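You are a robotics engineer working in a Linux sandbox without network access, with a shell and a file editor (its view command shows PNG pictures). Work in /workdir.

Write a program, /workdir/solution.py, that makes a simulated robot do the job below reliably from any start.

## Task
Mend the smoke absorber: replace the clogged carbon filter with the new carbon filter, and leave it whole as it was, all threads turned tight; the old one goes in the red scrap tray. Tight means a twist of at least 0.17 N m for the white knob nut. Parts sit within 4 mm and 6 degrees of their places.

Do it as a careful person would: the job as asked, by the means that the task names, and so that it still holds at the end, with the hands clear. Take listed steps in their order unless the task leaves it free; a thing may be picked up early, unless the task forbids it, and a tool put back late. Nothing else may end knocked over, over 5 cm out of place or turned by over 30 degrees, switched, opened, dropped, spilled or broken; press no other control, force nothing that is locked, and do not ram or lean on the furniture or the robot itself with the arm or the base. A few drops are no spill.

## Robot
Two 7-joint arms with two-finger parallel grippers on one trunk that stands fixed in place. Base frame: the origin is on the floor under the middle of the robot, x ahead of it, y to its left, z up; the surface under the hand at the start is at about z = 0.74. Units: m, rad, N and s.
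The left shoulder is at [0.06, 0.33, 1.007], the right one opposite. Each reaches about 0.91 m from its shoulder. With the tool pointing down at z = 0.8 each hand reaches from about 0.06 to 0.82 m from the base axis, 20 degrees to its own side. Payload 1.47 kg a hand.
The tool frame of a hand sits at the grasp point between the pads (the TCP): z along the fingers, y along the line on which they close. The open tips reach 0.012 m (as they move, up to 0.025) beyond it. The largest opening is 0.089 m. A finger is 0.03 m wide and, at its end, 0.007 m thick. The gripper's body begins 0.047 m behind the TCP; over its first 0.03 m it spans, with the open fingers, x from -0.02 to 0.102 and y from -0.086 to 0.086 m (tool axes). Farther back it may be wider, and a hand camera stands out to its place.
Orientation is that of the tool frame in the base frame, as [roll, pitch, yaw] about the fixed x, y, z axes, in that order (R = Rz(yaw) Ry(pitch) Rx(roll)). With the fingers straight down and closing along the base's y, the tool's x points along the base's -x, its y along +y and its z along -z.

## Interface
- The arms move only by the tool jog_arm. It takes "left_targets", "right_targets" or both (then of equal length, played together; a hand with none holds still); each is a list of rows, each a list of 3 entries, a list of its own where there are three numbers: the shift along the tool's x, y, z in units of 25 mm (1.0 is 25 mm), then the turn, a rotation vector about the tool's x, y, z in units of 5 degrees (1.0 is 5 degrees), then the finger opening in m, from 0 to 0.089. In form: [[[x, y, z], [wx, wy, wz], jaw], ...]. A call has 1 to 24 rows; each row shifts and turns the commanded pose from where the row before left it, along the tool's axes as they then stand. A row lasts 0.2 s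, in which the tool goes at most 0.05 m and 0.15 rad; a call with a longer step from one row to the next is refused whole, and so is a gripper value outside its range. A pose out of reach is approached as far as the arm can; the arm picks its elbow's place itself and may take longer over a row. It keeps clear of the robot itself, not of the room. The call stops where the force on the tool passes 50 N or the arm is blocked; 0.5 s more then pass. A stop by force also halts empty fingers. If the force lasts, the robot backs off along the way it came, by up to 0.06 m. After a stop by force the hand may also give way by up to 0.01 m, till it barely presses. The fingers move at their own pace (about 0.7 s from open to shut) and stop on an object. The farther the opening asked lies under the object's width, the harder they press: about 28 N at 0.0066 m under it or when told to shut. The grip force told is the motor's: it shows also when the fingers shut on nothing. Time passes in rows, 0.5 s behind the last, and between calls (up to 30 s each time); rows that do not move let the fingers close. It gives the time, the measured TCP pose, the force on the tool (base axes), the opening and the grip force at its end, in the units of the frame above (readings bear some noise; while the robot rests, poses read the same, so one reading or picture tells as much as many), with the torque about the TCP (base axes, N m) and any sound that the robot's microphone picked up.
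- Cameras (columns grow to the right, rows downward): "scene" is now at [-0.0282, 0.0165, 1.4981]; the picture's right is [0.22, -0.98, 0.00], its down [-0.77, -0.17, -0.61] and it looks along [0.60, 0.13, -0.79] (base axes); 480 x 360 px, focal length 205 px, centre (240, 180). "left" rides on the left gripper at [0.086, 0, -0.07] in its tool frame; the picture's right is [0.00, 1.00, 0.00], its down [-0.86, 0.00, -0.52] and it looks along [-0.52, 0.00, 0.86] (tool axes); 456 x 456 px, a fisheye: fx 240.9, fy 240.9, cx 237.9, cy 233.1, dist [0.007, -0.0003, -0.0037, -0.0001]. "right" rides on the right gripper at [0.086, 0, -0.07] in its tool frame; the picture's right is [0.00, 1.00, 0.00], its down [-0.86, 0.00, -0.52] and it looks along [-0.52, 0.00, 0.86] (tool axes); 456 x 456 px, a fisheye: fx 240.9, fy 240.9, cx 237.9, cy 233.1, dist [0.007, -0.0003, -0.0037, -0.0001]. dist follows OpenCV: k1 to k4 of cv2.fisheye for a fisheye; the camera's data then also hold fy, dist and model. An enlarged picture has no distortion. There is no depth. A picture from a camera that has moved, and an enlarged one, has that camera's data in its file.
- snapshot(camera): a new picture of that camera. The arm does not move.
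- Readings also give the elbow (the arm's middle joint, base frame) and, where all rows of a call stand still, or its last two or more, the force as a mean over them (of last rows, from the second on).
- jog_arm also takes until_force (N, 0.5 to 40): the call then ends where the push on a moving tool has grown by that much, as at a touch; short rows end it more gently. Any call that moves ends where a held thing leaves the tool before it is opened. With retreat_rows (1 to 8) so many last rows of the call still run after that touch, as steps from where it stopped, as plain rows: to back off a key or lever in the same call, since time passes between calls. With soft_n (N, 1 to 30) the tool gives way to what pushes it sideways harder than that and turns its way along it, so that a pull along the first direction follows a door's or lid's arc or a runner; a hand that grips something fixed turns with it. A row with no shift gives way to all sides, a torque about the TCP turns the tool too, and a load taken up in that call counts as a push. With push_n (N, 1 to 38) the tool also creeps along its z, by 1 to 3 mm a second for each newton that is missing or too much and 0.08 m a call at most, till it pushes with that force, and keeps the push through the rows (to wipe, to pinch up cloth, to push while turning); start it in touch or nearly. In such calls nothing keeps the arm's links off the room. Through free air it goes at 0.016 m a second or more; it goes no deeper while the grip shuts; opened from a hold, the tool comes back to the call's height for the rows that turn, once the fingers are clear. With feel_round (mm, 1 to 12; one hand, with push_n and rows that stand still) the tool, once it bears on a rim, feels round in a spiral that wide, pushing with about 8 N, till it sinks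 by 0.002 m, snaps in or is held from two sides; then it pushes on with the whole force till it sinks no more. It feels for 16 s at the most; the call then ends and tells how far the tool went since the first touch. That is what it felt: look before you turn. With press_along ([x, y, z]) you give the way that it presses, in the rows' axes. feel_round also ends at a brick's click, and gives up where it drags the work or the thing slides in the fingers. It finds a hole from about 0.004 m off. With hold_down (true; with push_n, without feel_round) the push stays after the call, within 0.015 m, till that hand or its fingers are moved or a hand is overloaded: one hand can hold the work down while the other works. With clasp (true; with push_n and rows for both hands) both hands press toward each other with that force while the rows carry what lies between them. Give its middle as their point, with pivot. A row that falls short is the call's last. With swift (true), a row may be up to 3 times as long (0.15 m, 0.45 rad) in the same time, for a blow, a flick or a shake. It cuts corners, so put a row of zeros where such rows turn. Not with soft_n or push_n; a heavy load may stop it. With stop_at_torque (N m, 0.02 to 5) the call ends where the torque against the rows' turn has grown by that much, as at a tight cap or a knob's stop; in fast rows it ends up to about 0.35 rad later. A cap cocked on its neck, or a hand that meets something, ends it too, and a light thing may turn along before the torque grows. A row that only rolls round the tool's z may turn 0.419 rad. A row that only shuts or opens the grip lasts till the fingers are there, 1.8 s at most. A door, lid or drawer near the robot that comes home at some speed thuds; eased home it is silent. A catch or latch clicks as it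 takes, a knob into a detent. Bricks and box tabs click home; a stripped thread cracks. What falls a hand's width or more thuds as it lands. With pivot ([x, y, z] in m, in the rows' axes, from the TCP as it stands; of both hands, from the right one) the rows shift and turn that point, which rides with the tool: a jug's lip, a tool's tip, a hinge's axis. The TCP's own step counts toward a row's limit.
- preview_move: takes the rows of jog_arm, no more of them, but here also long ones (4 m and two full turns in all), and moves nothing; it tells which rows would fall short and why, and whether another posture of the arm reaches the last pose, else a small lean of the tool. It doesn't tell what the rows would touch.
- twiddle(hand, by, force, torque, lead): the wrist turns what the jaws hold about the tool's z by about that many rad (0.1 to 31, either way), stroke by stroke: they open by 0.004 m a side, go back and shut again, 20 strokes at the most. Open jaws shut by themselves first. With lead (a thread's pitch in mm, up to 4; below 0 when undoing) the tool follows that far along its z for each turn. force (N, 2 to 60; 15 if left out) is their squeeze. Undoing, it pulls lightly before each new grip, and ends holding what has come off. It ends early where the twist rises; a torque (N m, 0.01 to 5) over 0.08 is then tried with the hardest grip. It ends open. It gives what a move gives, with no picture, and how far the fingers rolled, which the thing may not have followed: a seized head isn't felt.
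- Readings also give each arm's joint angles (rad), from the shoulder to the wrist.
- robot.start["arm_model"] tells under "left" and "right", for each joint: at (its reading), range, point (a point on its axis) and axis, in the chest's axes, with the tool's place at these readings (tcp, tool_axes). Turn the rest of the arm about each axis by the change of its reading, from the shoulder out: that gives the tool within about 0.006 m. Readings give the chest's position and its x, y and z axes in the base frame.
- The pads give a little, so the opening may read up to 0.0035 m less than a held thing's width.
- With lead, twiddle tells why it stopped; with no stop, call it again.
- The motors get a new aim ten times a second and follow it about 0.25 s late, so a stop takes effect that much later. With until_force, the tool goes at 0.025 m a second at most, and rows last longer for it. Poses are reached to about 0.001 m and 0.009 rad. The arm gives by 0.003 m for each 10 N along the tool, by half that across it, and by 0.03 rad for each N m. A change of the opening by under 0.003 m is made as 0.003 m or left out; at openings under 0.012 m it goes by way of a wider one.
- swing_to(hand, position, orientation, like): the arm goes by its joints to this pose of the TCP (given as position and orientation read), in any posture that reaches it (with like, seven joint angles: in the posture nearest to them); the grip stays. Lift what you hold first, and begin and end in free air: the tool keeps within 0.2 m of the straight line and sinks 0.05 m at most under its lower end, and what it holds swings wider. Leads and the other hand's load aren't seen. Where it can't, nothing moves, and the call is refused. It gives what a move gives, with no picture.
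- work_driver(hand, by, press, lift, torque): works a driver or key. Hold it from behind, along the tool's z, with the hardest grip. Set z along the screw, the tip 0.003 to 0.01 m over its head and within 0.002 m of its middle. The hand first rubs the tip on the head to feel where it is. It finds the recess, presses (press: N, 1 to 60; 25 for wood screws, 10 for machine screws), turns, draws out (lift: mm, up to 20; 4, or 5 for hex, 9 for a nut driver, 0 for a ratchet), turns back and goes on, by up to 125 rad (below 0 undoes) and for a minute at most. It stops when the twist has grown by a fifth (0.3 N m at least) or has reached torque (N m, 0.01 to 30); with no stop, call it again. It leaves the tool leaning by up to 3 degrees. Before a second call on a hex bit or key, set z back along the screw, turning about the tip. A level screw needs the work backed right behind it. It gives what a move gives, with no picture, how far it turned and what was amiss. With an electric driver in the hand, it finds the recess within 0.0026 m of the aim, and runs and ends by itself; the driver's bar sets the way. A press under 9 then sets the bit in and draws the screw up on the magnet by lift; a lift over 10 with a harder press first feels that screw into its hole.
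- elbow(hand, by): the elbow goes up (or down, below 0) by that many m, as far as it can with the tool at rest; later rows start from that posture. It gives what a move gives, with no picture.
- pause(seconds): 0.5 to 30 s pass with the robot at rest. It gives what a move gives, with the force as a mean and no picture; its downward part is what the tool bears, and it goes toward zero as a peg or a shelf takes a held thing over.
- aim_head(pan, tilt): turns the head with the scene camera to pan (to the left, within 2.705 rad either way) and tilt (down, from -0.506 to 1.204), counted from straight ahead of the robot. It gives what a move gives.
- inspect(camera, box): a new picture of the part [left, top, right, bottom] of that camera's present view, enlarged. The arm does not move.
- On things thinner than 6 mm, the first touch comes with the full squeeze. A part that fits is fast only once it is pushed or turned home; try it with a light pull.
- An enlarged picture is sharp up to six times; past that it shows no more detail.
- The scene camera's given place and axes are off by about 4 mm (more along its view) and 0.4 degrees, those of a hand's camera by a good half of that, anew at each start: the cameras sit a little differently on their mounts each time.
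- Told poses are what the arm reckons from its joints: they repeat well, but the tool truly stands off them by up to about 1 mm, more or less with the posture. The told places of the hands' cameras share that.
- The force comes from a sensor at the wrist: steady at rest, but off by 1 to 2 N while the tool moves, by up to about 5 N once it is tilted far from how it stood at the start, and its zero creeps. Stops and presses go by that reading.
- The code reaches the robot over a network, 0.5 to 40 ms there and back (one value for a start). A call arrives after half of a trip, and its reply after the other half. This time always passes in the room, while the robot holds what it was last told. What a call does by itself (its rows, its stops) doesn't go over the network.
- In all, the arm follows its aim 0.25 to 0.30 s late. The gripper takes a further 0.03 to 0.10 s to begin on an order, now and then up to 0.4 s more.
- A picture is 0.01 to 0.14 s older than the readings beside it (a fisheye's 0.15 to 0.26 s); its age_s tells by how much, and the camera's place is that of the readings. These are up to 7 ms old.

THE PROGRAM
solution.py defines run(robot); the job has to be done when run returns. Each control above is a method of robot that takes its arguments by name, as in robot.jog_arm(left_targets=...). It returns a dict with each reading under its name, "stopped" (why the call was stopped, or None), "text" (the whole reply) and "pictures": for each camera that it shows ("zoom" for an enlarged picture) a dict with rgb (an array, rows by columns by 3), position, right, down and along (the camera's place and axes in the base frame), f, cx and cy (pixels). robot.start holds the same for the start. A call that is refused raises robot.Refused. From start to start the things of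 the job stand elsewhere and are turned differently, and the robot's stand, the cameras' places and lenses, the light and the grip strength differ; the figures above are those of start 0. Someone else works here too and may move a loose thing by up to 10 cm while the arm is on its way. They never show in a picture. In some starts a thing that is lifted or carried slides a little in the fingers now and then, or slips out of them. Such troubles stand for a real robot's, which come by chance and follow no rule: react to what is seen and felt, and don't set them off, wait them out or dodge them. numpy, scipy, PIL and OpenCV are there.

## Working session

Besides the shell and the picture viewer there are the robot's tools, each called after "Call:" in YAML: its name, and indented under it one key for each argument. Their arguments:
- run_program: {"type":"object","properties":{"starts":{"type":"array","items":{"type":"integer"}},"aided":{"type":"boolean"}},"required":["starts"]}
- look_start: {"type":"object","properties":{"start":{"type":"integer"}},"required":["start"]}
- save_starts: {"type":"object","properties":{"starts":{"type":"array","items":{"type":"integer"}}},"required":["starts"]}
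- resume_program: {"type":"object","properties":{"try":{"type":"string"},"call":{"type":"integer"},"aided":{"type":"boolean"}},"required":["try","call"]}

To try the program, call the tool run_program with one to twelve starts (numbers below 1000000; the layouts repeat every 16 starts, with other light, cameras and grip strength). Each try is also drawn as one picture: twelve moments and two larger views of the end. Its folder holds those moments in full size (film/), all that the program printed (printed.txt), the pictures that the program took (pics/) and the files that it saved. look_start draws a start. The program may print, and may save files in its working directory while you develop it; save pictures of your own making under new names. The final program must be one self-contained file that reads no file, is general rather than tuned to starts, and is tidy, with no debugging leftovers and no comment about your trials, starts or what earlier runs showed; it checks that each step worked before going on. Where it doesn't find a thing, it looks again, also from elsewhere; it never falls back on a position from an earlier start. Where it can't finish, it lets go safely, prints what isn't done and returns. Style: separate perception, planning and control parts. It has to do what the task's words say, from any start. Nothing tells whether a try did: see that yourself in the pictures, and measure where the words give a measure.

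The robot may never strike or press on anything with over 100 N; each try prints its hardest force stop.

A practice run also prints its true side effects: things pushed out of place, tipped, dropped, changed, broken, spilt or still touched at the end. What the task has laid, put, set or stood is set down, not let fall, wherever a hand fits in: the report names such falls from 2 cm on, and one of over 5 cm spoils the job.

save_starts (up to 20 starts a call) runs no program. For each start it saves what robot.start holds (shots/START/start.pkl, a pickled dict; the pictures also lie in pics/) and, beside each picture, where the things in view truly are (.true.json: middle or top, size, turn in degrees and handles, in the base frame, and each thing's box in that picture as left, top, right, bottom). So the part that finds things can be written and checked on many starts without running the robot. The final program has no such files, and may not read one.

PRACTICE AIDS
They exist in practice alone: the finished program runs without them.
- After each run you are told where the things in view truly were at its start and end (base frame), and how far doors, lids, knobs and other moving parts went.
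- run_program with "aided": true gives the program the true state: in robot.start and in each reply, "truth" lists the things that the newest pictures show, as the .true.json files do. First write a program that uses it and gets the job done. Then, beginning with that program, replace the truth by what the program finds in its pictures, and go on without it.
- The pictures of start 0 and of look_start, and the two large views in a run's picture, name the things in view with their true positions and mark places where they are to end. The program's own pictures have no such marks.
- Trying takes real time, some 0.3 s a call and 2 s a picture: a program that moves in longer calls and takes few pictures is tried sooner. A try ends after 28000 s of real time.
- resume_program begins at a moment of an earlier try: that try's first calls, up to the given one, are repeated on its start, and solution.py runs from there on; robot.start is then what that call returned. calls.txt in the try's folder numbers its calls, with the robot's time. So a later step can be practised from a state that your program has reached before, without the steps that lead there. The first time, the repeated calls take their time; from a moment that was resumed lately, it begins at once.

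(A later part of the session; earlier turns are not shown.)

Call:
run_program:
  starts: [110,112,113,114,115,117,120,121,122,125,126,127]
  aided: true

```text
start 110: the program ran to its end; ended at 776 s after 419 calls; force stops 0; side effects: none; picture: runs/030_start110/film.png
truly, at the start (base frame, m): smoke absorber middle [0.694, 0.04, 0.783], turned 32.0 degrees; new carbon filter middle [0.43, -0.125, 0.754], turned 173.0 degrees; absorber grille middle [0.694, 0.04, 0.822], turned 32.0 degrees; white knob nut middle [0.631, 0.0, 0.822], turned 32.0 degrees; white knob nut middle [0.758, 0.079, 0.822], turned 32.0 degrees; clogged carbon filter middle [0.694, 0.04, 0.792], turned 32.0 degrees; red scrap tray top [0.451, 0.072, 0.744], turned 2.0 degrees; leaflet middle [0.618, 0.334, 0.873], turned -9.0 degrees; scrap tray middle [0.451, 0.072, 0.754], turned 2.0 degrees
truly, at the end (base frame, m): smoke absorber middle [0.694, 0.04, 0.783], turned 32.0 degrees; new carbon filter middle [0.694, 0.039, 0.792], turned -148.0 degrees; absorber grille middle [0.694, 0.039, 0.822], turned 32.0 degrees; white knob nut middle [0.63, 0.0, 0.822], turned -42.0 degrees; white knob nut middle [0.758, 0.079, 0.822], turned -167.0 degrees; clogged carbon filter middle [0.451, 0.072, 0.758], turned 92.0 degrees; red scrap tray top [0.451, 0.072, 0.744], turned 2.0 degrees; leaflet middle [0.618, 0.334, 0.873], turned -9.0 degrees
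truly, parts that move: brown kit box inner wall turns from 90 (shut) to 0 (open) degrees: 0 at the start, 0 to 0 on the way, 0 at the end; brown kit box wall top turns from 90 (shut) to 0 (open) degrees: -0 at the start, -0 to -0 on the way, -0 at the end; brown kit box left front ear turns from 90 (shut) to 0 (open) degrees: -0 at the start, -0 to -0 on the way, -0 at the end; brown kit box front wall turns from 90 (shut) to 0 (open) degrees: -0 at the start, -0 to -0 on the way, -0 at the end; brown kit box right front ear turns from 90 (shut) to 0 (open) degrees: -0 at the start, -0 to -0 on the way, -0 at the end
The smoke absorber is mended.

start 112: the program ran to its end; ended at 743 s after 393 calls; force stops 0; side effects: none; picture: runs/030_start112/film.png
truly, at the start (base frame, m): smoke absorber middle [0.645, 0.164, 0.783], turned 59.0 degrees; new carbon filter middle [0.441, -0.012, 0.754], turned 164.0 degrees; absorber grille middle [0.645, 0.164, 0.822], turned 59.0 degrees; white knob nut middle [0.606, 0.101, 0.822], turned 59.0 degrees; white knob nut middle [0.684, 0.228, 0.822], turned 59.0 degrees; clogged carbon filter middle [0.645, 0.164, 0.792], turned 59.0 degrees; red scrap tray top [0.427, 0.171, 0.744], turned -5.0 degrees; leaflet middle [0.515, 0.44, 0.873], turned -6.0 degrees; scrap tray middle [0.427, 0.171, 0.754], turned -5.0 degrees
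truly, at the end (base frame, m): smoke absorber middle [0.646, 0.164, 0.783], turned 59.0 degrees; new carbon filter middle [0.645, 0.165, 0.792], turned -121.0 degrees; absorber grille middle [0.645, 0.165, 0.822], turned 59.0 degrees; white knob nut middle [0.607, 0.1, 0.822], turned 179.0 degrees; white knob nut middle [0.685, 0.229, 0.822], turned -19.0 degrees; clogged carbon filter middle [0.428, 0.171, 0.758], turned -5.0 degrees; red scrap tray top [0.427, 0.171, 0.744], turned -5.0 degrees; leaflet middle [0.515, 0.44, 0.873], turned -6.0 degrees; scrap tray middle [0.427, 0.171, 0.754], turned -5.0 degrees
truly, parts that move: brown kit box inner wall turns from 90 (shut) to 0 (open) degrees: 0 at the start, 0 to 0 on the way, 0 at the end; brown kit box wall top turns from 90 (shut) to 0 (open) degrees: -0 at the start, -0 to -0 on the way, -0 at the end; brown kit box left front ear turns from 90 (shut) to 0 (open) degrees: -0 at the start, -0 to -0 on the way, -0 at the end; brown kit box front wall turns from 90 (shut) to 0 (open) degrees: -0 at the start, -0 to -0 on the way, -0 at the end
The smoke absorber is mended.

start 113: the program ran to its end; ended at 913 s after 493 calls; force stops 0; side effects: none; picture: runs/030_start113/film.png
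truly, at the start (base frame, m): smoke absorber middle [0.684, -0.016, 0.783], turned 35.0 degrees; new carbon filter middle [0.446, -0.105, 0.754], turned 12.0 degrees; absorber grille middle [0.684, -0.016, 0.822], turned 35.0 degrees; white knob nut middle [0.623, -0.059, 0.822], turned 35.0 degrees; white knob nut middle [0.746, 0.027, 0.822], turned 35.0 degrees; clogged carbon filter middle [0.684, -0.016, 0.792], turned 35.0 degrees; red scrap tray top [0.4, 0.085, 0.744], turned 0.0 degrees; scrap tray middle [0.4, 0.085, 0.754], turned 0.0 degrees; leaflet middle [0.647, 0.345, 0.873], turned 3.0 degrees
truly, at the end (base frame, m): smoke absorber middle [0.685, -0.017, 0.783], turned 35.0 degrees; new carbon filter middle [0.685, -0.017, 0.792], turned 35.0 degrees; absorber grille middle [0.686, -0.016, 0.822], turned 35.0 degrees; white knob nut middle [0.624, -0.06, 0.822], turned -45.0 degrees; white knob nut middle [0.747, 0.026, 0.822], turned -43.0 degrees; clogged carbon filter middle [0.401, 0.084, 0.758], turned 0.0 degrees; red scrap tray top [0.4, 0.085, 0.744], turned 0.0 degrees; leaflet middle [0.647, 0.345, 0.873], turned 3.0 degrees; scrap tray middle [0.4, 0.085, 0.754], turned 0.0 degrees
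truly, parts that move: brown kit box inner wall turns from 90 (shut) to 0 (open) degrees: 0 at the start, 0 to 0 on the way, 0 at the end; brown kit box wall top turns from 90 (shut) to 0 (open) degrees: -0 at the start, -0 to -0 on the way, -0 at the end; brown kit box left front ear turns from 90 (shut) to 0 (open) degrees: -0 at the start, -0 to -0 on the way, -0 at the end; brown kit box front wall turns from 90 (shut) to 0 (open) degrees: -0 at the start, -0 to -0 on the way, -0 at the end; brown kit box right front ear turns from 90 (shut) to 0 (open) degrees: -0 at the start, -0 to -0 on the way, -0 at the end
The smoke absorber is mended.

start 114: the program ran to its end; ended at 789 s after 419 calls; force stops 0; side effects: none; picture: runs/030_start114/film.png
truly, at the start (base frame, m): smoke absorber middle [0.696, -0.044, 0.783], turned -53.0 degrees; new carbon filter middle [0.438, -0.094, 0.754], turned -102.0 degrees; absorber grille middle [0.696, -0.044, 0.822], turned -53.0 degrees; white knob nut middle [0.651, 0.016, 0.822], turned -53.0 degrees; white knob nut middle [0.742, -0.104, 0.822], turned -53.0 degrees; clogged carbon filter middle [0.696, -0.044, 0.792], turned -53.0 degrees; red scrap tray top [0.45, 0.085, 0.744], turned 0.0 degrees; scrap tray middle [0.45, 0.085, 0.754], turned 0.0 degrees; leaflet middle [0.622, 0.32, 0.873], turned 1.0 degrees
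truly, at the end (base frame, m): smoke absorber middle [0.697, -0.042, 0.783], turned -53.0 degrees; new carbon filter middle [0.698, -0.042, 0.792], turned -53.0 degrees; absorber grille middle [0.697, -0.042, 0.822], turned -53.0 degrees; white knob nut middle [0.651, 0.018, 0.822], turned -103.0 degrees; white knob nut middle [0.742, -0.102, 0.822], turned 111.0 degrees; clogged carbon filter middle [0.45, 0.085, 0.758], turned -90.0 degrees; red scrap tray top [0.45, 0.085, 0.744], turned 0.0 degrees; leaflet middle [0.622, 0.32, 0.873], turned 1.0 degrees; scrap tray middle [0.45, 0.085, 0.754], turned 0.0 degrees
truly, parts that move: brown kit box inner wall turns from 90 (shut) to 0 (open) degrees: 0 at the start, 0 to 0 on the way, 0 at the end; brown kit box wall top turns from 90 (shut) to 0 (open) degrees: -0 at the start, -0 to -0 on the way, -0 at the end; brown kit box left front ear turns from 90 (shut) to 0 (open) degrees: -0 at the start, -0 to -0 on the way, -0 at the end; brown kit box front wall turns from 90 (shut) to 0 (open) degrees: -0 at the start, -0 to -0 on the way, -0 at the end
The smoke absorber is mended.

start 115: the program ran to its end; ended at 747 s after 402 calls; force stops 0; side effects: none; picture: runs/030_start115/film.png
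truly, at the start (base frame, m): smoke absorber middle [0.671, 0.12, 0.783], turned 0.0 degrees; new carbon filter middle [0.454, -0.064, 0.754], turned 132.0 degrees; absorber grille middle [0.671, 0.12, 0.822], turned 0.0 degrees; white knob nut middle [0.596, 0.12, 0.822], turned 0.0 degrees; white knob nut middle [0.746, 0.12, 0.822], turned 0.0 degrees; clogged carbon filter middle [0.671, 0.12, 0.792], turned 0.0 degrees; red scrap tray top [0.679, -0.088, 0.744], turned 109.0 degrees; scrap tray middle [0.679, -0.088, 0.754], turned 109.0 degrees
truly, at the end (base frame, m): smoke absorber middle [0.671, 0.12, 0.783], turned 0.0 degrees; new carbon filter middle [0.673, 0.12, 0.792], turned 180.0 degrees; absorber grille middle [0.672, 0.12, 0.822], turned 0.0 degrees; white knob nut middle [0.596, 0.119, 0.822], turned 165.0 degrees; white knob nut middle [0.746, 0.12, 0.822], turned -78.0 degrees; clogged carbon filter middle [0.679, -0.088, 0.758], turned 19.0 degrees; red scrap tray top [0.679, -0.088, 0.744], turned 109.0 degrees; leaflet middle [0.683, 0.325, 0.873], turned 5.0 degrees
truly, parts that move: brown kit box inner wall turns from 90 (shut) to 0 (open) degrees: 0 at the start, 0 to 0 on the way, 0 at the end; brown kit box wall top turns from 90 (shut) to 0 (open) degrees: -0 at the start, -0 to -0 on the way, -0 at the end; brown kit box left front ear turns from 90 (shut) to 0 (open) degrees: -0 at the start, -0 to -0 on the way, -0 at the end
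The smoke absorber is mended.

start 117: the program ran to its end; ended at 779 s after 421 calls; force stops 0; side effects: none; picture: runs/030_start117/film.png
truly, at the start (base frame, m): smoke absorber middle [0.681, -0.047, 0.783], turned -16.0 degrees; new carbon filter middle [0.45, -0.099, 0.754], turned 69.0 degrees; absorber grille middle [0.681, -0.047, 0.822], turned -16.0 degrees; white knob nut middle [0.608, -0.026, 0.822], turned -16.0 degrees; white knob nut middle [0.753, -0.067, 0.822], turned -16.0 degrees; clogged carbon filter middle [0.681, -0.047, 0.792], turned -16.0 degrees; red scrap tray top [0.45, 0.085, 0.744], turned 0.0 degrees; scrap tray middle [0.45, 0.085, 0.754], turned 0.0 degrees
truly, at the end (base frame, m): smoke absorber middle [0.681, -0.047, 0.783], turned -16.0 degrees; new carbon filter middle [0.68, -0.046, 0.792], turned -16.0 degrees; absorber grille middle [0.681, -0.046, 0.822], turned -16.0 degrees; white knob nut middle [0.609, -0.026, 0.822], turned 174.0 degrees; white knob nut middle [0.753, -0.067, 0.822], turned -72.0 degrees; clogged carbon filter middle [0.451, 0.086, 0.758], turned 0.0 degrees; red scrap tray top [0.45, 0.085, 0.744], turned 0.0 degrees; scrap tray middle [0.45, 0.085, 0.754], turned 0.0 degrees
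truly, parts that move: brown kit box inner wall turns from 90 (shut) to 0 (open) degrees: 0 at the start, 0 to 0 on the way, 0 at the end; brown kit box right front ear turns from 90 (shut) to 0 (open) degrees: -0 at the start, -0 to -0 on the way, -0 at the end; brown kit box wall top turns from 90 (shut) to 0 (open) degrees: -0 at the start, -0 to -0 on the way, -0 at the end
The smoke absorber is mended.

start 120: the program ran to its end; ended at 771 s after 423 calls; force stops 0; side effects: none; picture: runs/030_start120/film.png
truly, at the start (base frame, m): smoke absorber middle [0.702, -0.13, 0.783], turned -68.0 degrees; new carbon filter middle [0.58, 0.228, 0.754], turned -83.0 degrees; absorber grille middle [0.702, -0.13, 0.822], turned -68.0 degrees; white knob nut middle [0.675, -0.06, 0.822], turned -68.0 degrees; white knob nut middle [0.73, -0.2, 0.822], turned -68.0 degrees; clogged carbon filter middle [0.702, -0.13, 0.792], turned -68.0 degrees; red scrap tray top [0.781, 0.124, 0.744], turned -150.0 degrees; servo motor middle [0.623, -0.385, 0.75], turned -78.0 degrees; pulse tester middle [0.74, -0.385, 0.75], turned -10.0 degrees; brown kit box inner wall middle [0.69, -0.473, 0.741], turned to 0.0 degrees (shut 90.0, open 0.0); brown kit box right front ear middle [0.584, -0.526, 0.741], turned to -0.0 degrees (shut 90.0, open 0.0); brown kit box wall top middle [0.69, -0.5, 0.741], turned to -0.0 degrees (shut 90.0, open 0.0); brown kit box front wall middle [0.69, -0.528, 0.741], turned to -0.0 degrees (shut 90.0, open 0.0); brown kit box left front ear middle [0.795, -0.526, 0.741], turned to -0.0 degrees (shut 90.0, open 0.0); brown kit box right side middle [0.584, -0.639, 0.741], turned to 0.0 degrees (shut 90.0, open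 0.0); brown kit box middle [0.69, -0.639, 0.741], turned 180.0 degrees
truly, at the end (base frame, m): smoke absorber middle [0.702, -0.131, 0.783], turned -68.0 degrees; new carbon filter middle [0.702, -0.13, 0.792], turned -68.0 degrees; absorber grille middle [0.703, -0.131, 0.822], turned -69.0 degrees; white knob nut middle [0.675, -0.061, 0.822], turned -147.0 degrees; white knob nut middle [0.73, -0.2, 0.822], turned 95.0 degrees; clogged carbon filter middle [0.782, 0.124, 0.758], turned -60.0 degrees; red scrap tray top [0.781, 0.124, 0.744], turned -150.0 degrees
truly, parts that move: brown kit box inner wall turns from 90 (shut) to 0 (open) degrees: 0 at the start, 0 to 0 on the way, 0 at the end; brown kit box right front ear turns from 90 (shut) to 0 (open) degrees: -0 at the start, -0 to -0 on the way, -0 at the end; brown kit box wall top turns from 90 (shut) to 0 (open) degrees: -0 at the start, -0 to -0 on the way, -0 at the end; brown kit box front wall turns from 90 (shut) to 0 (open) degrees: -0 at the start, -0 to -0 on the way, -0 at the end; brown kit box left front ear turns from 90 (shut) to 0 (open) degrees: -0 at the start, -0 to -0 on the way, -0 at the end; brown kit box right side turns from 90 (shut) to 0 (open) degrees: 0 at the start, 0 to 0 on the way, 0 at the end
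The smoke absorber is mended.

start 121: the program ran to its end; ended at 760 s after 408 calls; force stops 0; side effects: none; picture: runs/030_start121/film.png
truly, at the start (base frame, m): smoke absorber middle [0.682, 0.062, 0.783], turned -5.0 degrees; new carbon filter middle [0.486, -0.11, 0.754], turned 170.0 degrees; absorber grille middle [0.682, 0.062, 0.822], turned -5.0 degrees; white knob nut middle [0.607, 0.068, 0.822], turned -5.0 degrees; white knob nut middle [0.756, 0.055, 0.822], turned -5.0 degrees; clogged carbon filter middle [0.682, 0.062, 0.792], turned -5.0 degrees; red scrap tray top [0.4, 0.085, 0.744], turned 0.0 degrees; scrap tray middle [0.4, 0.085, 0.754], turned 0.0 degrees; leaflet middle [0.625, 0.364, 0.873], turned 1.0 degrees
truly, at the end (base frame, m): smoke absorber middle [0.682, 0.06, 0.783], turned -5.0 degrees; new carbon filter middle [0.682, 0.06, 0.792], turned 175.0 degrees; absorber grille middle [0.683, 0.06, 0.822], turned -5.0 degrees; white knob nut middle [0.608, 0.066, 0.822], turned -84.0 degrees; white knob nut middle [0.757, 0.054, 0.822], turned -86.0 degrees; clogged carbon filter middle [0.401, 0.085, 0.758], turned 0.0 degrees; red scrap tray top [0.4, 0.085, 0.744], turned 0.0 degrees; leaflet middle [0.625, 0.364, 0.873], turned 1.0 degrees; scrap tray middle [0.4, 0.085, 0.754], turned 0.0 degrees
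truly, parts that move: brown kit box inner wall turns from 90 (shut) to 0 (open) degrees: 0 at the start, 0 to 0 on the way, 0 at the end; brown kit box wall top turns from 90 (shut) to 0 (open) degrees: -0 at the start, -0 to -0 on the way, -0 at the end; brown kit box left front ear turns from 90 (shut) to 0 (open) degrees: -0 at the start, -0 to -0 on the way, -0 at the end
The smoke absorber is mended.

start 122: the program ran to its end; ended at 779 s after 430 calls; force stops 0; side effects: none; picture: runs/030_start122/film.png
truly, at the start (base frame, m): smoke absorber middle [0.679, -0.048, 0.783], turned -19.0 degrees; new carbon filter middle [0.674, 0.138, 0.754], turned 4.0 degrees; absorber grille middle [0.679, -0.048, 0.822], turned -19.0 degrees; white knob nut middle [0.608, -0.024, 0.822], turned -19.0 degrees; white knob nut middle [0.75, -0.072, 0.822], turned -19.0 degrees; clogged carbon filter middle [0.679, -0.048, 0.792], turned -19.0 degrees; red scrap tray top [0.372, -0.07, 0.744], turned 87.0 degrees; leaflet middle [0.595, 0.35, 0.873], turned 6.0 degrees; scrap tray middle [0.372, -0.07, 0.754], turned 87.0 degrees
truly, at the end (base frame, m): smoke absorber middle [0.68, -0.049, 0.783], turned -19.0 degrees; new carbon filter middle [0.68, -0.049, 0.792], turned -19.0 degrees; absorber grille middle [0.68, -0.048, 0.822], turned -19.0 degrees; white knob nut middle [0.609, -0.024, 0.822], turned -101.0 degrees; white knob nut middle [0.751, -0.073, 0.822], turned -98.0 degrees; clogged carbon filter middle [0.373, -0.069, 0.758], turned -3.0 degrees; red scrap tray top [0.372, -0.07, 0.744], turned 87.0 degrees; leaflet middle [0.595, 0.35, 0.873], turned 6.0 degrees; scrap tray middle [0.372, -0.07, 0.754], turned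 87.0 degrees
truly, parts that move: brown kit box inner wall turns from 90 (shut) to 0 (open) degrees: 0 at the start, 0 to 0 on the way, 0 at the end; brown kit box wall top turns from 90 (shut) to 0 (open) degrees: -0 at the start, -0 to -0 on the way, -0 at the end; brown kit box right front ear turns from 90 (shut) to 0 (open) degrees: -0 at the start, -0 to -0 on the way, -0 at the end; brown kit box front wall turns from 90 (shut) to 0 (open) degrees: -0 at the start, -0 to -0 on the way, -0 at the end
The smoke absorber is mended.

start 125: the program ran to its end; ended at 766 s after 417 calls; force stops 0; side effects: none; picture: runs/030_start125/film.png
truly, at the start (base frame, m): smoke absorber middle [0.692, 0.005, 0.783], turned -23.0 degrees; new carbon filter middle [0.452, -0.103, 0.754], turned 121.0 degrees; absorber grille middle [0.692, 0.005, 0.822], turned -23.0 degrees; white knob nut middle [0.622, 0.034, 0.822], turned -23.0 degrees; white knob nut middle [0.761, -0.024, 0.822], turned -23.0 degrees; clogged carbon filter middle [0.692, 0.005, 0.792], turned -23.0 degrees; red scrap tray top [0.4, 0.085, 0.744], turned 0.0 degrees; leaflet middle [0.607, 0.339, 0.873], turned 8.0 degrees; scrap tray middle [0.4, 0.085, 0.754], turned 0.0 degrees
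truly, at the end (base frame, m): smoke absorber middle [0.691, 0.006, 0.783], turned -23.0 degrees; new carbon filter middle [0.691, 0.005, 0.792], turned 157.0 degrees; absorber grille middle [0.692, 0.006, 0.822], turned -23.0 degrees; white knob nut middle [0.622, 0.035, 0.822], turned -102.0 degrees; white knob nut middle [0.76, -0.023, 0.822], turned -96.0 degrees; clogged carbon filter middle [0.401, 0.085, 0.758], turned 0.0 degrees; red scrap tray top [0.4, 0.085, 0.744], turned 0.0 degrees; leaflet middle [0.607, 0.339, 0.873], turned 8.0 degrees; scrap tray middle [0.4, 0.085, 0.754], turned 0.0 degrees
truly, parts that move: brown kit box inner wall turns from 90 (shut) to 0 (open) degrees: 0 at the start, 0 to 0 on the way, 0 at the end; brown kit box wall top turns from 90 (shut) to 0 (open) degrees: -0 at the start, -0 to -0 on the way, -0 at the end; brown kit box right front ear turns from 90 (shut) to 0 (open) degrees: -0 at the start, -0 to -0 on the way, -0 at the end; brown kit box front wall turns from 90 (shut) to 0 (open) degrees: -0 at the start, -0 to -0 on the way, -0 at the end; brown kit box left front ear turns from 90 (shut) to 0 (open) degrees: -0 at the start, -0 to -0 on the way, -0 at the end
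The smoke absorber is mended.

start 126: the program ran to its end; ended at 793 s after 424 calls; force stops 0; side effects: none; picture: runs/030_start126/film.png
truly, at the start (base frame, m): smoke absorber middle [0.694, 0.04, 0.783], turned 32.0 degrees; new carbon filter middle [0.43, -0.125, 0.754], turned 173.0 degrees; absorber grille middle [0.694, 0.04, 0.822], turned 32.0 degrees; white knob nut middle [0.631, 0.0, 0.822], turned 32.0 degrees; white knob nut middle [0.758, 0.079, 0.822], turned 32.0 degrees; clogged carbon filter middle [0.694, 0.04, 0.792], turned 32.0 degrees; red scrap tray top [0.451, 0.072, 0.744], turned 2.0 degrees; leaflet middle [0.618, 0.334, 0.873], turned -9.0 degrees; scrap tray middle [0.451, 0.072, 0.754], turned 2.0 degrees
truly, at the end (base frame, m): smoke absorber middle [0.694, 0.04, 0.783], turned 31.0 degrees; new carbon filter middle [0.695, 0.04, 0.792], turned -148.0 degrees; absorber grille middle [0.694, 0.039, 0.822], turned 31.0 degrees; white knob nut middle [0.63, 0.001, 0.822], turned -17.0 degrees; white knob nut middle [0.758, 0.079, 0.822], turned -137.0 degrees; clogged carbon filter middle [0.451, 0.071, 0.758], turned 93.0 degrees; red scrap tray top [0.451, 0.072, 0.744], turned 2.0 degrees; leaflet middle [0.618, 0.334, 0.873], turned -9.0 degrees
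truly, parts that move: brown kit box inner wall turns from 90 (shut) to 0 (open) degrees: 0 at the start, 0 to 0 on the way, 0 at the end; brown kit box wall top turns from 90 (shut) to 0 (open) degrees: -0 at the start, -0 to -0 on the way, -0 at the end; brown kit box left front ear turns from 90 (shut) to 0 (open) degrees: -0 at the start, -0 to -0 on the way, -0 at the end; brown kit box front wall turns from 90 (shut) to 0 (open) degrees: -0 at the start, -0 to -0 on the way, -0 at the end; brown kit box right front ear turns from 90 (shut) to 0 (open) degrees: -0 at the start, -0 to -0 on the way, -0 at the end
The smoke absorber is mended.

start 127: the program ran to its end; ended at 749 s after 410 calls; force stops 0; side effects: none; picture: runs/030_start127/film.png
truly, at the start (base frame, m): smoke absorber middle [0.651, 0.161, 0.783], turned 3.0 degrees; new carbon filter middle [0.696, -0.064, 0.754], turned -89.0 degrees; absorber grille middle [0.651, 0.161, 0.822], turned 3.0 degrees; white knob nut middle [0.576, 0.156, 0.822], turned 3.0 degrees; white knob nut middle [0.726, 0.165, 0.822], turned 3.0 degrees; clogged carbon filter middle [0.651, 0.161, 0.792], turned 3.0 degrees; red scrap tray top [0.434, -0.001, 0.744], turned 16.0 degrees; leaflet middle [0.65, 0.371, 0.873], turned 1.0 degrees; scrap tray middle [0.434, -0.001, 0.754], turned 16.0 degrees
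truly, at the end (base frame, m): smoke absorber middle [0.65, 0.16, 0.783], turned 4.0 degrees; new carbon filter middle [0.65, 0.161, 0.792], turned 4.0 degrees; absorber grille middle [0.651, 0.161, 0.822], turned 4.0 degrees; white knob nut middle [0.575, 0.155, 0.822], turned -74.0 degrees; white knob nut middle [0.725, 0.165, 0.822], turned -74.0 degrees; clogged carbon filter middle [0.435, -0.001, 0.758], turned -73.0 degrees; red scrap tray top [0.434, -0.001, 0.744], turned 16.0 degrees; leaflet middle [0.65, 0.371, 0.873], turned 1.0 degrees
truly, parts that move: brown kit box inner wall turns from 90 (shut) to 0 (open) degrees: 0 at the start, 0 to 0 on the way, 0 at the end; brown kit box left front ear turns from 90 (shut) to 0 (open) degrees: -0 at the start, -0 to -0 on the way, -0 at the end; brown kit box wall top turns from 90 (shut) to 0 (open) degrees: -0 at the start, -0 to -0 on the way, -0 at the end
The smoke absorber is mended.
```

```bash
cd /workdir && ls && cat build.sh && grep -E "^(TROUBLE|EVENT)" runs/030_*/log.txt | head -80
```

```text
build.sh
dbg.py
dry.py
dry2.py
dry3.py
dry4.py
dry_a.txt
dry_b.txt
e1.py
e2.py
e3.py
e4.py
e5.py
e6.py
e7.py
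e8.py
ed.py
ev.py
held.py
kin.py
lg.sh
lv.sh
m.png
m_left.png
m_right.png
m_scene.png
maps.pkl
mont.py
pics
poses.pkl
reach.py
rec.sh
rect.py
runs
shots
showshots.py
sol_027.py
solution.py
src
src_v1
src_v2
src_v3
ss.py
start0
summ.py
t1.py
t10.py
t11.py
t12.py
t13.py
t14.py
t15.py
t16.py
t2.py
t3.py
t4.py
t5.py
t6.py
t7.py
t8.py
t9.py
t_hand.py
t_nut.py
t_plan.py
t_scene.py
t_scene2.py
tints.pkl
v.png
v2.png
xlib.py
#!/bin/sh
cd /workdir
cat src/a_things.py src/b_perception.py src/c_planning.py src/d_control.py src/e_job.py > solution.py
[ "$1" = dev ] && cat src/z_debug.py >> solution.py
python -c "import solution" && rm -f log.txt && wc -l solution.py
runs/030_start113/log.txt:TROUBLE in lift_off the grille slipped out of the fingers
runs/030_start113/log.txt:TROUBLE in lift_off the new filter slipped out of the fingers
runs/030_start117/log.txt:EVENT white knob nut moved [ 703. -107.  822.] -> [ 700. -113.  822.] tilt 0
```

```bash
cd /workdir && ./build.sh && wc -l solution.py && awk 'length>120' solution.py | wc -l && grep -nE "truth|pickle|open\(" solution.py; python -c "import ast;ast.parse(open('solution.py').read());print('ok')"
```

```text
2028 solution.py
2028 solution.py
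0
ok
```

```bash
cd /workdir && sed -n 1,480p solution.py
```

```text
"""Mends the smoke absorber: swaps its clogged carbon filter for the new one.

Parts: the things of the job, perception, planning, control, and the job itself.
Poses are 4 x 4 matrices in the base frame; units are m, rad, N and s.
"""
from contextlib import suppress
from dataclasses import dataclass
from functools import partial
from itertools import product

import cv2
import numpy as np
from scipy.spatial import ConvexHull
from scipy.spatial.transform import Rotation

# ======================================================================================
# Geometry and the things of the job
# ======================================================================================

BENCH = 0.74         # height of the bench top
BODY_TOP = 0.070     # heights over the absorber's foot
FILTER_SEAT = 0.038
NUT_SEAT = 0.0745
STUD_TOP = 0.085
STUD_X = 0.075       # the studs stand this far either side of the absorber's middle
TRAY_FLOOR = 0.004
NUT_RADIUS = 0.0125  # a nut is a ribbed knob on a narrower hub
NUT_HUB, HUB_HEIGHT = 0.0070, 0.005
NUT_BORE = 0.0033
NUT_TRAVEL = 0.007   # from the seat up to the studs' plain ends
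PITCH = 0.001        # of the studs' thread


def frame(position=(0.0, 0.0, 0.0), yaw=0.0):
    """Upright pose; arrays of positions and yaws give an array of poses."""
    position, yaw = np.asarray(position, float), np.asarray(yaw, float)
    pose = np.tile(np.eye(4), np.broadcast_shapes(position.shape[:-1], yaw.shape) + (1, 1))
    pose[..., 0, 0] = pose[..., 1, 1] = np.cos(yaw)
    pose[..., 1, 0], pose[..., 0, 1] = np.sin(yaw), -np.sin(yaw)
    pose[..., :3, 3] = position
    return pose


def offset(shift=(0.0, 0.0, 0.0), turn=(0.0, 0.0, 0.0)):
    """Pose from a shift and a rotation vector."""
    pose = frame(shift)
    pose[:3, :3] = Rotation.from_rotvec(turn).as_matrix()
    return pose


def raised(pose, height):
    return frame((0.0, 0.0, height)) @ pose


def place(pose, points):
    """Points given in a pose's frame, in the frame around it."""
    return np.asarray(points) @ np.swapaxes(pose[..., :3, :3], -1, -2) + pose[..., None, :3, 3]


def lowest(pose, points):
    return place(pose, points)[..., 2].min(-1)


def yaw_of(pose):
    return np.arctan2(pose[..., 1, 0], pose[..., 0, 0])


def tilt_of(pose):
    return np.arccos(np.clip(pose[2, 2], -1.0, 1.0))


def turn_of(pose):
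    return Rotation.from_matrix(pose[:3, :3]).as_rotvec()


def wrap(angle, period=2 * np.pi):
    return (angle + period / 2) % period - period / 2


def apart(a, b):
    """Distance of two poses, seen from above."""
    return np.linalg.norm(a[..., :2, 3] - b[..., :2, 3], axis=-1)


def circle(radius, height, count):
    angles = np.arange(count) * 2 * np.pi / count
    return np.column_stack([radius * np.cos(angles), radius * np.sin(angles), np.full(count, height)])


class Solid:
    """A convex body with the colour class that it shows (None: any)."""

    def __init__(self, corners, colour=None):
        self.corners = np.asarray(corners, float)
        self.planes = np.unique(ConvexHull(self.corners).equations.round(6), axis=0)
        self.colour = colour

    def distance(self, points):
        return (points @ self.planes[:, :3].T + self.planes[:, 3]).max(-1)


def box(length, width, bottom, top, colour=None):
    return Solid(list(product((-length / 2, length / 2), (-width / 2, width / 2), (bottom, top))), colour)


@dataclass(eq=False)
class Shape:
    """A thing's model: origin in the middle of its foot, x along its handle."""
    layers: list             # solids as they cover one another in a picture
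    outline: Solid           # the solid whose edges are measured
    symmetry: float          # turning by this angle leaves the outline as it was
    height: float            # with handles, studs and nuts
    shoulder: float = 0.0    # the fingertips stop just over this height
    grip: float = 0.0        # width between the fingers

    @property
    def top(self):
        return self.outline.corners[:, 2].max()

    @property
    def radius(self):
        return np.linalg.norm(self.outline.corners[:, :2], axis=1).max()


def _shapes():
    body = box(0.174, 0.142, 0.0, BODY_TOP, "blue")
    plate = box(0.174, 0.142, 0.0, NUT_SEAT - BODY_TOP, "grey")
    fresh, filter_frame, clogged = (box(0.119, 0.119, 0.0, 0.012, colour) for colour in ("dark", "grey", "tan"))
    tray = box(0.163, 0.163, 0.0, 0.028, "red")
    crown = [circle(NUT_RADIUS, z, 16) for z in (0.015, 0.014)]
    nut = Solid(np.vstack([crown[0], circle(NUT_RADIUS, HUB_HEIGHT, 16), circle(NUT_HUB, 0.0, 16)]), "white")
    pin = Solid(np.vstack([circle(radius, z, 24) for radius, z in ((0.003, 0), (0.003, 0.009), (0.0021, 0.0105))]))
    closed = [body, box(0.174, 0.142, BODY_TOP, NUT_SEAT, "grey"), box(0.126, 0.122, 0.074, NUT_SEAT)]
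    return (Shape(closed, box(0.174, 0.142, 0.0, NUT_SEAT, "casing"), np.pi, 0.094, NUT_SEAT, 0.010),
            Shape([body, box(0.128, 0.128, 0.069, BODY_TOP)], body, np.pi, STUD_TOP),
            Shape([plate, box(0.126, 0.122, 0.004, 0.0045)], plate, np.pi, 0.024, 0.0045, 0.010),
            Shape([fresh], filter_frame, np.pi / 2, 0.029, 0.012, 0.010),
            Shape([clogged], clogged, np.pi / 2, 0.029, 0.012, 0.010),
            Shape([tray, box(0.110, 0.110, 0.027, 0.028)], tray, np.pi / 2, 0.034),
            Shape([Solid(nut.corners), Solid(np.vstack(crown), "white")], nut, 0.0, 0.015, 0.0, 0.0245),
            Shape([pin], pin, 0.0, STUD_TOP - NUT_SEAT))


CLOSED_ABSORBER, OPEN_ABSORBER, GRILLE, FILTER, CLOGGED_FILTER, TRAY, NUT, STUD = _shapes()


class Thing:
    """A thing with its pose, which follows that of its holder."""

    def __init__(self, name, shape, pose, holder=None):
        self.name, self.shape = name, shape
        self.holder = holder   # what it sits in or on, if not the bench
        self.pose = pose
        self.lost = False      # it has to be looked for
        self.fallen = False    # it may lie any way up, and on anything

    @property
    def middle(self):
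        return (self.pose @ frame((0, 0, self.shape.top / 2)))[:3, 3]

    @property
    def pose(self):
        return self.holder.pose @ self._seat if self.holder else self._seat

    @pose.setter
    def pose(self, pose):
        self._seat = np.linalg.inv(self.holder.pose) @ pose if self.holder else pose


class Kit:
    """The things of the job."""

    def __init__(self):
        self.absorber = Thing("smoke absorber", CLOSED_ABSORBER, frame())
        self.tray = Thing("scrap tray", TRAY, frame())
        self.new_filter = Thing("new filter", FILTER, frame())
        self.old_filter = Thing("clogged filter", CLOGGED_FILTER, frame((0, 0, FILTER_SEAT)), self.absorber)
        self.grille = Thing("grille", GRILLE, frame((0, 0, BODY_TOP)), self.absorber)
        self.nuts = [Thing(name, NUT, frame((x, 0, NUT_SEAT)), self.absorber)
                     for name, x in (("first nut", -STUD_X), ("second nut", STUD_X))]
        self.things = [self.absorber, self.tray, self.new_filter, self.old_filter, self.grille, *self.nuts]

    @property
    def loose(self):
        return [thing for thing in self.things if thing.holder is None]

    def stud(self, nut, rise=0.0):
        """The pose of a nut on its stud, this far over its seat."""
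        return self.absorber.pose @ frame((STUD_X if self.nuts.index(nut) else -STUD_X, 0, NUT_SEAT + rise))

    def put(self, thing, pose, holder=None, fallen=False):
        thing.holder, thing.fallen = holder, fallen
        thing.pose = pose
        self.absorber.shape = CLOSED_ABSORBER if self.grille.holder else OPEN_ABSORBER


# ======================================================================================
# Perception
# ======================================================================================

MAT_TINT = np.array([-0.27, -0.16])   # log(red / green), log(blue / green) of the mat against grey

LANDINGS = BENCH + np.linspace(0.0, NUT_SEAT, 5)   # heights at which a fallen thing is looked for

MAP_CENTRE, MAP_CELLS, MAP_STEP = np.array([0.65, 0.0]), 120, 0.005

# How far a fitted pose may leave its guess: shifts and turns along the thing's own axes.
RESTING = np.array([0.02, 0.02, 0.0007, 0.001, 0.001, 0.2])
ANYHOW = np.array([0.02, 0.02, 0.02, 0.3, 0.3, 0.3])
MOUNT_ERROR = np.array([0.0025, 0.0025, 0.003, 0.004, 0.004, 0.004])


def ramp(value, low, high):
    return np.clip((value - low) / (high - low), 0.0, 1.0)


def colour_classes(rgb):
    """Each pixel's share in the colour classes, with the green mat as the white balance."""
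    level = np.log(cv2.GaussianBlur(rgb, (0, 0), 1.2) + 8)
    red, blue, light = level[..., 0] - level[..., 1], level[..., 2] - level[..., 1], level.mean(-1)
    mat = (abs(red + blue - MAT_TINT.sum()) < 0.16) & (abs(red - blue) < 0.35)   # in warm or cold light
    usual = [np.median(c[mat]) for c in (red, blue, light)] if mat.mean() > 0.05 else (-0.23, -0.20, 0.0)
    red, blue = red - float(usual[0] - MAT_TINT[0]), blue - float(usual[1] - MAT_TINT[1])
    light = light - float(max(usual[2], np.percentile(light, 98) - 0.7))
    glare = ramp(np.exp(level.min(-1)), 180, 215)   # overexposed white has lost the light's tint
    classes = {"green": ramp(-red, 0.07, 0.17) * ramp(-blue, -0.02, 0.06),
               "blue": ramp(blue, 0.10, 0.22) * (1 - glare),
               "red": ramp(red, 0.25, 0.4) * ramp(blue, -0.45, -0.3)}
    plain = (1 - np.maximum(classes["green"], classes["blue"])) * ramp(-red, -0.35, -0.2)
    classes["white"] = plain * ramp(light, 0.15, 0.35)
    classes["grey"] = plain - classes["white"]
    classes["casing"] = classes["grey"] + classes["blue"]
    classes["tan"] = plain * ramp(-blue, 0.06, 0.14)
    classes["dark"] = classes["grey"] * (1 - classes["tan"])
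    classes["light"] = light
    return classes


class View:
    """An enlarged picture with its camera; mount corrects the camera's told place."""

    def __init__(self, picture, mount=None):
        axes = np.column_stack([picture[key] for key in ("right", "down", "along")])
        self.camera = offset(picture["position"], Rotation.from_matrix(axes).as_rotvec())
        self.is_calibrated = mount is not None
        if self.is_calibrated:
            self.camera = self.camera @ mount
        self.focal = picture["f"]
        self.middle = np.array([picture["cx"], picture["cy"]]) - 0.5
        self.rgb = picture["rgb"].astype(np.float32)
        self.classes = colour_classes(self.rgb)
        self.seen = np.ones(self.rgb.shape[:2], np.float32)

    @property
    def eye(self):
        return self.camera[:3, 3]

    def project(self, points):
        local = (points - self.eye) @ self.camera[:3, :3]
        return self.middle + self.focal * local[..., :2] / np.maximum(local[..., 2:], 1e-3)

    def scale(self, points):
        """Pixels to the metre at these points."""
        return self.focal / ((points - self.eye) @ self.camera[:3, 2])

    def cast(self, points, height):
        """Where the lines of sight through the points meet a level plane."""
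        rays = points - self.eye
        return self.eye + rays * (height - self.eye[2]) / rays[..., 2:]

    def hide(self, corners):
        """Leaves out the part of the picture that a convex body covers."""
        pixels = np.clip(self.project(corners), -1e4, 1e4)
        cv2.fillConvexPoly(self.seen, cv2.convexHull(pixels.round().astype(np.int32)), 0.0)

    @staticmethod
    def sample(image, pixels):
        return cv2.remap(image, pixels.astype(np.float32), None, cv2.INTER_LINEAR, borderValue=0)

    def from_above(self, centre, height, cells, step):
        """The pixels of a square grid of points in a level plane; rows go along y."""
        axis = np.arange(-cells, cells + 1) * step
        x, y = np.meshgrid(centre[0] + axis, centre[1] + axis)
        return self.project(np.dstack([x, y, np.full_like(x, height)]))


def paint(grid, points, origin, step, value):
    """Fills the convex hull of the points in a grid whose first cell lies at origin."""
    corners = ((points[:, :2] - origin) / step * 16).round().astype(np.int32)
    cv2.fillConvexPoly(grid, cv2.convexHull(corners), value, shift=4)


def templates(view, shape, pose, cells, step):
    """Weights for each colour class, and for a band around the thing, as seen in the plane of its top."""
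    labels = np.zeros((2 * cells + 1, 2 * cells + 1), np.uint8)
    for number, solid in enumerate(shape.layers, 1):
        flat = view.cast(place(pose, solid.corners), pose[2, 3] + shape.top)
        paint(labels, flat, pose[:2, 3] - cells * step, step, number)
    outside = cv2.distanceTransform((labels == 0).astype(np.uint8), cv2.DIST_L2, 3) * step
    band = (outside > 0) & (outside <= max(min(0.015, shape.radius / 2), 1.5 * step))
    parts = {solid.colour: labels == number for number, solid in enumerate(shape.layers, 1) if solid.colour}
    area = sum(part.sum() for part in parts.values())
    return {colour: np.float32(part / area) for colour, part in parts.items()}, np.float32(band / band.sum())


def match(view, shape, guess, radius, step, turns):
    """Scores from -1 to 1 for upright poses on a grid around the guess: [turn, row, column]."""
    centre, top = guess[:3, 3], guess[2, 3] + shape.top
    walls = np.linalg.norm(view.cast(centre, top)[:2] - centre[:2])
    cells = int((shape.radius + walls + 0.016) / step) + 2
    pixels = view.from_above(centre, top, cells + int(radius / step), step)
    seen = view.sample(view.seen, pixels)
    colours = {solid.colour for solid in (*shape.layers, shape.outline) if solid.colour}
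    shares = {colour: view.sample(view.classes[colour], pixels) for colour in colours}
    if shape is NUT:   # what is white over a wide stretch is floor or paper
        wide = np.ones((int(0.03 / step),) * 2)
        shares["white"] = cv2.morphologyEx(np.maximum(shares["white"], 1 - seen), cv2.MORPH_TOPHAT, wide)
    clear = 0.4 * view.sample(view.classes["green"], pixels) + 0.6 * (1 - 2 * shares[shape.outline.colour])

    def mean(*pairs):
        total = sum(cv2.matchTemplate(image * seen, weight, cv2.TM_CCORR) for image, weight in pairs)
        return total / np.maximum(cv2.matchTemplate(seen, sum(weight for _, weight in pairs), cv2.TM_CCORR), 0.25)

    scores = []
    for turn in turns:
        parts, band = templates(view, shape, frame(centre, yaw_of(guess) + turn), cells, step)
        scores.append(mean(*((shares[colour], part) for colour, part in parts.items())) + (mean((clear, band)) - 1) / 2)
    return np.array(scores)


def search(views, shape, guess, radius, tries=1, may_lie=None):
    """The upright poses within radius of the guess that suit the pictures best, as (score, pose).

    The thing may be hidden in all but two of the views; may_lie tells at which points it can be at all.
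    """
    def scores_for(*arguments):
        return np.sort([match(view, shape, *arguments) for view in views], axis=0)[-2:].mean(0)

    def best(scores, around, step, turns):
        turn, row, column = np.unravel_index(scores.argmax(), scores.shape)
        shift = (np.array([column, row]) - scores.shape[1] // 2) * step
        return scores.max(), frame(around[:3, 3] + [*shift, 0.0], yaw_of(around) + turns[turn])

    step = shape.radius / 18 if shape.symmetry else shape.radius / 5
    turns = np.arange(-shape.symmetry / 2, shape.symmetry / 2, np.radians(7.5)) if shape.symmetry else [0.0]
    small_turns = np.radians(np.arange(-8, 9, 2)) if shape.symmetry else [0.0]
    scores = scores_for(guess, radius, step, turns)
    rows, columns = np.indices(scores.shape[1:]) - len(scores[0]) // 2
    if may_lie:
        scores[:, ~may_lie(guess[:3, 3] + step * np.dstack([columns, rows, 0 * rows]))] = -1
    found = []
    for _ in range(tries):
        _, pose = best(scores, guess, step, turns)
        for fine in (step, step / 3):
            score, pose = best(scores_for(pose, 6 * fine, fine, small_turns), pose, fine, small_turns)
        found.append((score, pose))
        peak = scores.max(0).argmax()
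        scores[:, np.hypot(rows - rows.flat[peak], columns - columns.flat[peak]) * step < shape.radius + 0.02] = -1
    return sorted(found, key=lambda hit: -hit[0])


def nut_rims(eye):
    """Points on those rims of a nut that show from eye, and the way along them; all in the nut's frame."""
    rims = ((NUT_RADIUS, NUT.top, 32), (NUT_BORE, NUT.top, 16), (NUT_RADIUS + 0.0003, HUB_HEIGHT, 32),
            (NUT_HUB, 0.0, 20), (NUT_BORE, 0.0, 16))
    points = np.vstack([circle(*rim) for rim in rims])
    rays = points + np.geomspace(0.002, 0.016, 7)[:, None, None] * eye / np.linalg.norm(eye)
    radii, heights = np.linalg.norm(rays[..., :2], axis=-1), rays[..., 2]
    within = (radii < np.where(heights < HUB_HEIGHT, NUT_HUB, NUT_RADIUS)) & (heights > 0) & (heights < NUT.top)
    points = points[~within.any(0)]
    return points, np.cross((0, 0, 1), points)


def outline_points(view, shape, pose, with_top=False):
    """Points on a thing's outline in its own frame, and the outward normals there in the picture."""
    if shape is NUT:
        points, along = nut_rims((view.eye - pose[:3, 3]) @ pose[:3, :3])
    else:
        corners = shape.outline.corners
        order = cv2.convexHull(view.project(place(pose, corners)).astype(np.float32), clockwise=True,
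                               returnPoints=False)[:, 0]
        edges = set(zip(order, np.roll(order, -1)))
        if with_top:
            edges |= {(a, b) for a, b in ((1, 3), (3, 7), (7, 5), (5, 1)) if (b, a) not in edges}
        points, along = [], []
        for start, end in corners[np.array(sorted(edges))]:
            length = np.linalg.norm(end - start)
            spacing, ends = (0.0007, 0.0003) if shape is STUD else (0.005, 0.009)
            for part in np.arange(ends, length - 0.9 * ends, spacing) / length:
                points.append(start + part * (end - start))
                along.append(end - start)
        points, along = np.array(points), np.array(along)
    way = view.project(place(pose, points + 1e-3 * along)) - view.project(place(pose, points))
    way /= np.linalg.norm(way, axis=1, keepdims=True) + 1e-12
    return points, np.column_stack([-way[:, 1], way[:, 0]])


def find_edges(view, shape, pose, reach):
    """Looks across the outline, up to reach either way, for the step from the thing to what is behind.

    Gives the points in view, the normals, the pixels found, and which of them are clear steps.
    """
    points, normals = outline_points(view, shape, pose)
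    world = place(pose, points)
    pixels, scale = view.project(world), view.scale(world)
    flank = 5
    span = int(np.clip(reach * np.median(scale), 2, 80)) + flank
    across = np.arange(-span, span + 1)
    lines = pixels[:, None] + across[:, None] * normals[:, None]
    tangents = np.column_stack([normals[:, 1], -normals[:, 0]])[:, None]

    def profile(image):
        return np.mean([view.sample(image, lines + side * tangents) for side in (-3, -1.5, 0, 1.5, 3)], 0)

    def drop(colour):
        sums = np.cumsum(profile(view.classes[colour]), 1)
        return (2 * sums[:, flank:-flank] - sums[:, :-2 * flank] - sums[:, 2 * flank:]) / flank

    visible = profile(view.seen)[:, span - flank:span + flank + 1].min(1) > 0.99
    if shape in (NUT, STUD):
        step = abs(drop("light")) if shape is NUT else drop("light")
    else:
        step = drop(shape.outline.colour) + 0.6 * np.maximum(-drop("light"), 0)
    step[profile(view.seen)[:, flank:-flank] < 0.99] = 0
    rows = np.arange(len(points))
    rough = (step * (1 - 0.3 * (across[flank:-flank] / span) ** 2)).argmax(1)
    clear = step[rows, rough] > (0.12 if shape in (NUT, STUD) else 0.4)
    contrast = np.linalg.norm(np.diff(profile(view.rgb), axis=1), axis=2) ** 2
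    near = (rough + flank)[:, None] + np.arange(-3, 4)
    weights = contrast[rows[:, None], near] + 1e-6
    found = pixels + ((weights * (across[near] + 0.5)).sum(1) / weights.sum(1))[:, None] * normals
    return points[visible], normals[visible], found[visible], clear[visible]


@dataclass
class Fit:
    pose: np.ndarray
    mount: np.ndarray = None   # further correction of the camera's place
    support: float = 0.0       # share of the visible outline that lies on edges, in the two best pictures
    count: int = 0             # of such points

    @property
    def is_good(self):
        return self.support > 0.5 and self.count >= 10


def fit_outline(views, shape, guess, freedom, reach):
    """Moves a thing's model, and the camera's mount if that is unknown, until the outline lies on the edges seen."""
    spread = np.concatenate([freedom, MOUNT_ERROR * (not views[0].is_calibrated)])
    cameras = [view.camera for view in views]
    foot = shape.top * {NUT: -1.0, STUD: 0.2}.get(shape, 0.999)
    change = np.zeros(12)

    def unpack(values):
        values = values * spread
        mount = offset(values[6:9], values[9:])
        for view, camera in zip(views, cameras):
            view.camera = camera @ mount
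        return guess @ offset(values[:3], values[3:6]), mount

    def misses(values):
        pose, _ = unpack(values)
        for view, (points, normals, pixels, _) in zip(views, edges):
            world = place(pose, points)
            yield ((view.project(world) - pixels) * normals).sum(1) / view.scale(world)

    for width in np.geomspace(reach, 0.001, 3 + int(reach > 0.005) * 3):
        edges = [find_edges(view, shape, unpack(change)[0], width) for view in views]
        # the edges at a thing's foot are blurred by its shadow
        trust = np.concatenate([clear * np.where(points[:, 2] > foot, 1.0, 0.02) for points, _, _, clear in edges])
        for tolerance in (width / 2, width / 4, width / 6):
            miss, *varied = (np.concatenate(list(misses(change + step))) for step in 1e-3 * np.eye(13, 12, -1))
            slopes = (np.array(varied) - miss).T / 1e-3
            weights = trust / (1 + (miss / tolerance) ** 2) / (0.0006 + width / 2) ** 2
            change = change - np.linalg.solve(slopes.T * weights @ slopes + np.eye(12),
                                              slopes.T @ (weights * miss) + change)
    pose, mount = unpack(change)
    close = np.maximum(0.0005 + shape.radius / 200, 1.0 / views[0].scale(pose[:3, 3]))
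    hits = [(clear & (abs(miss) < close))[points[:, 2] > foot]
            for miss, (points, _, _, clear) in zip(misses(change), edges)]
```

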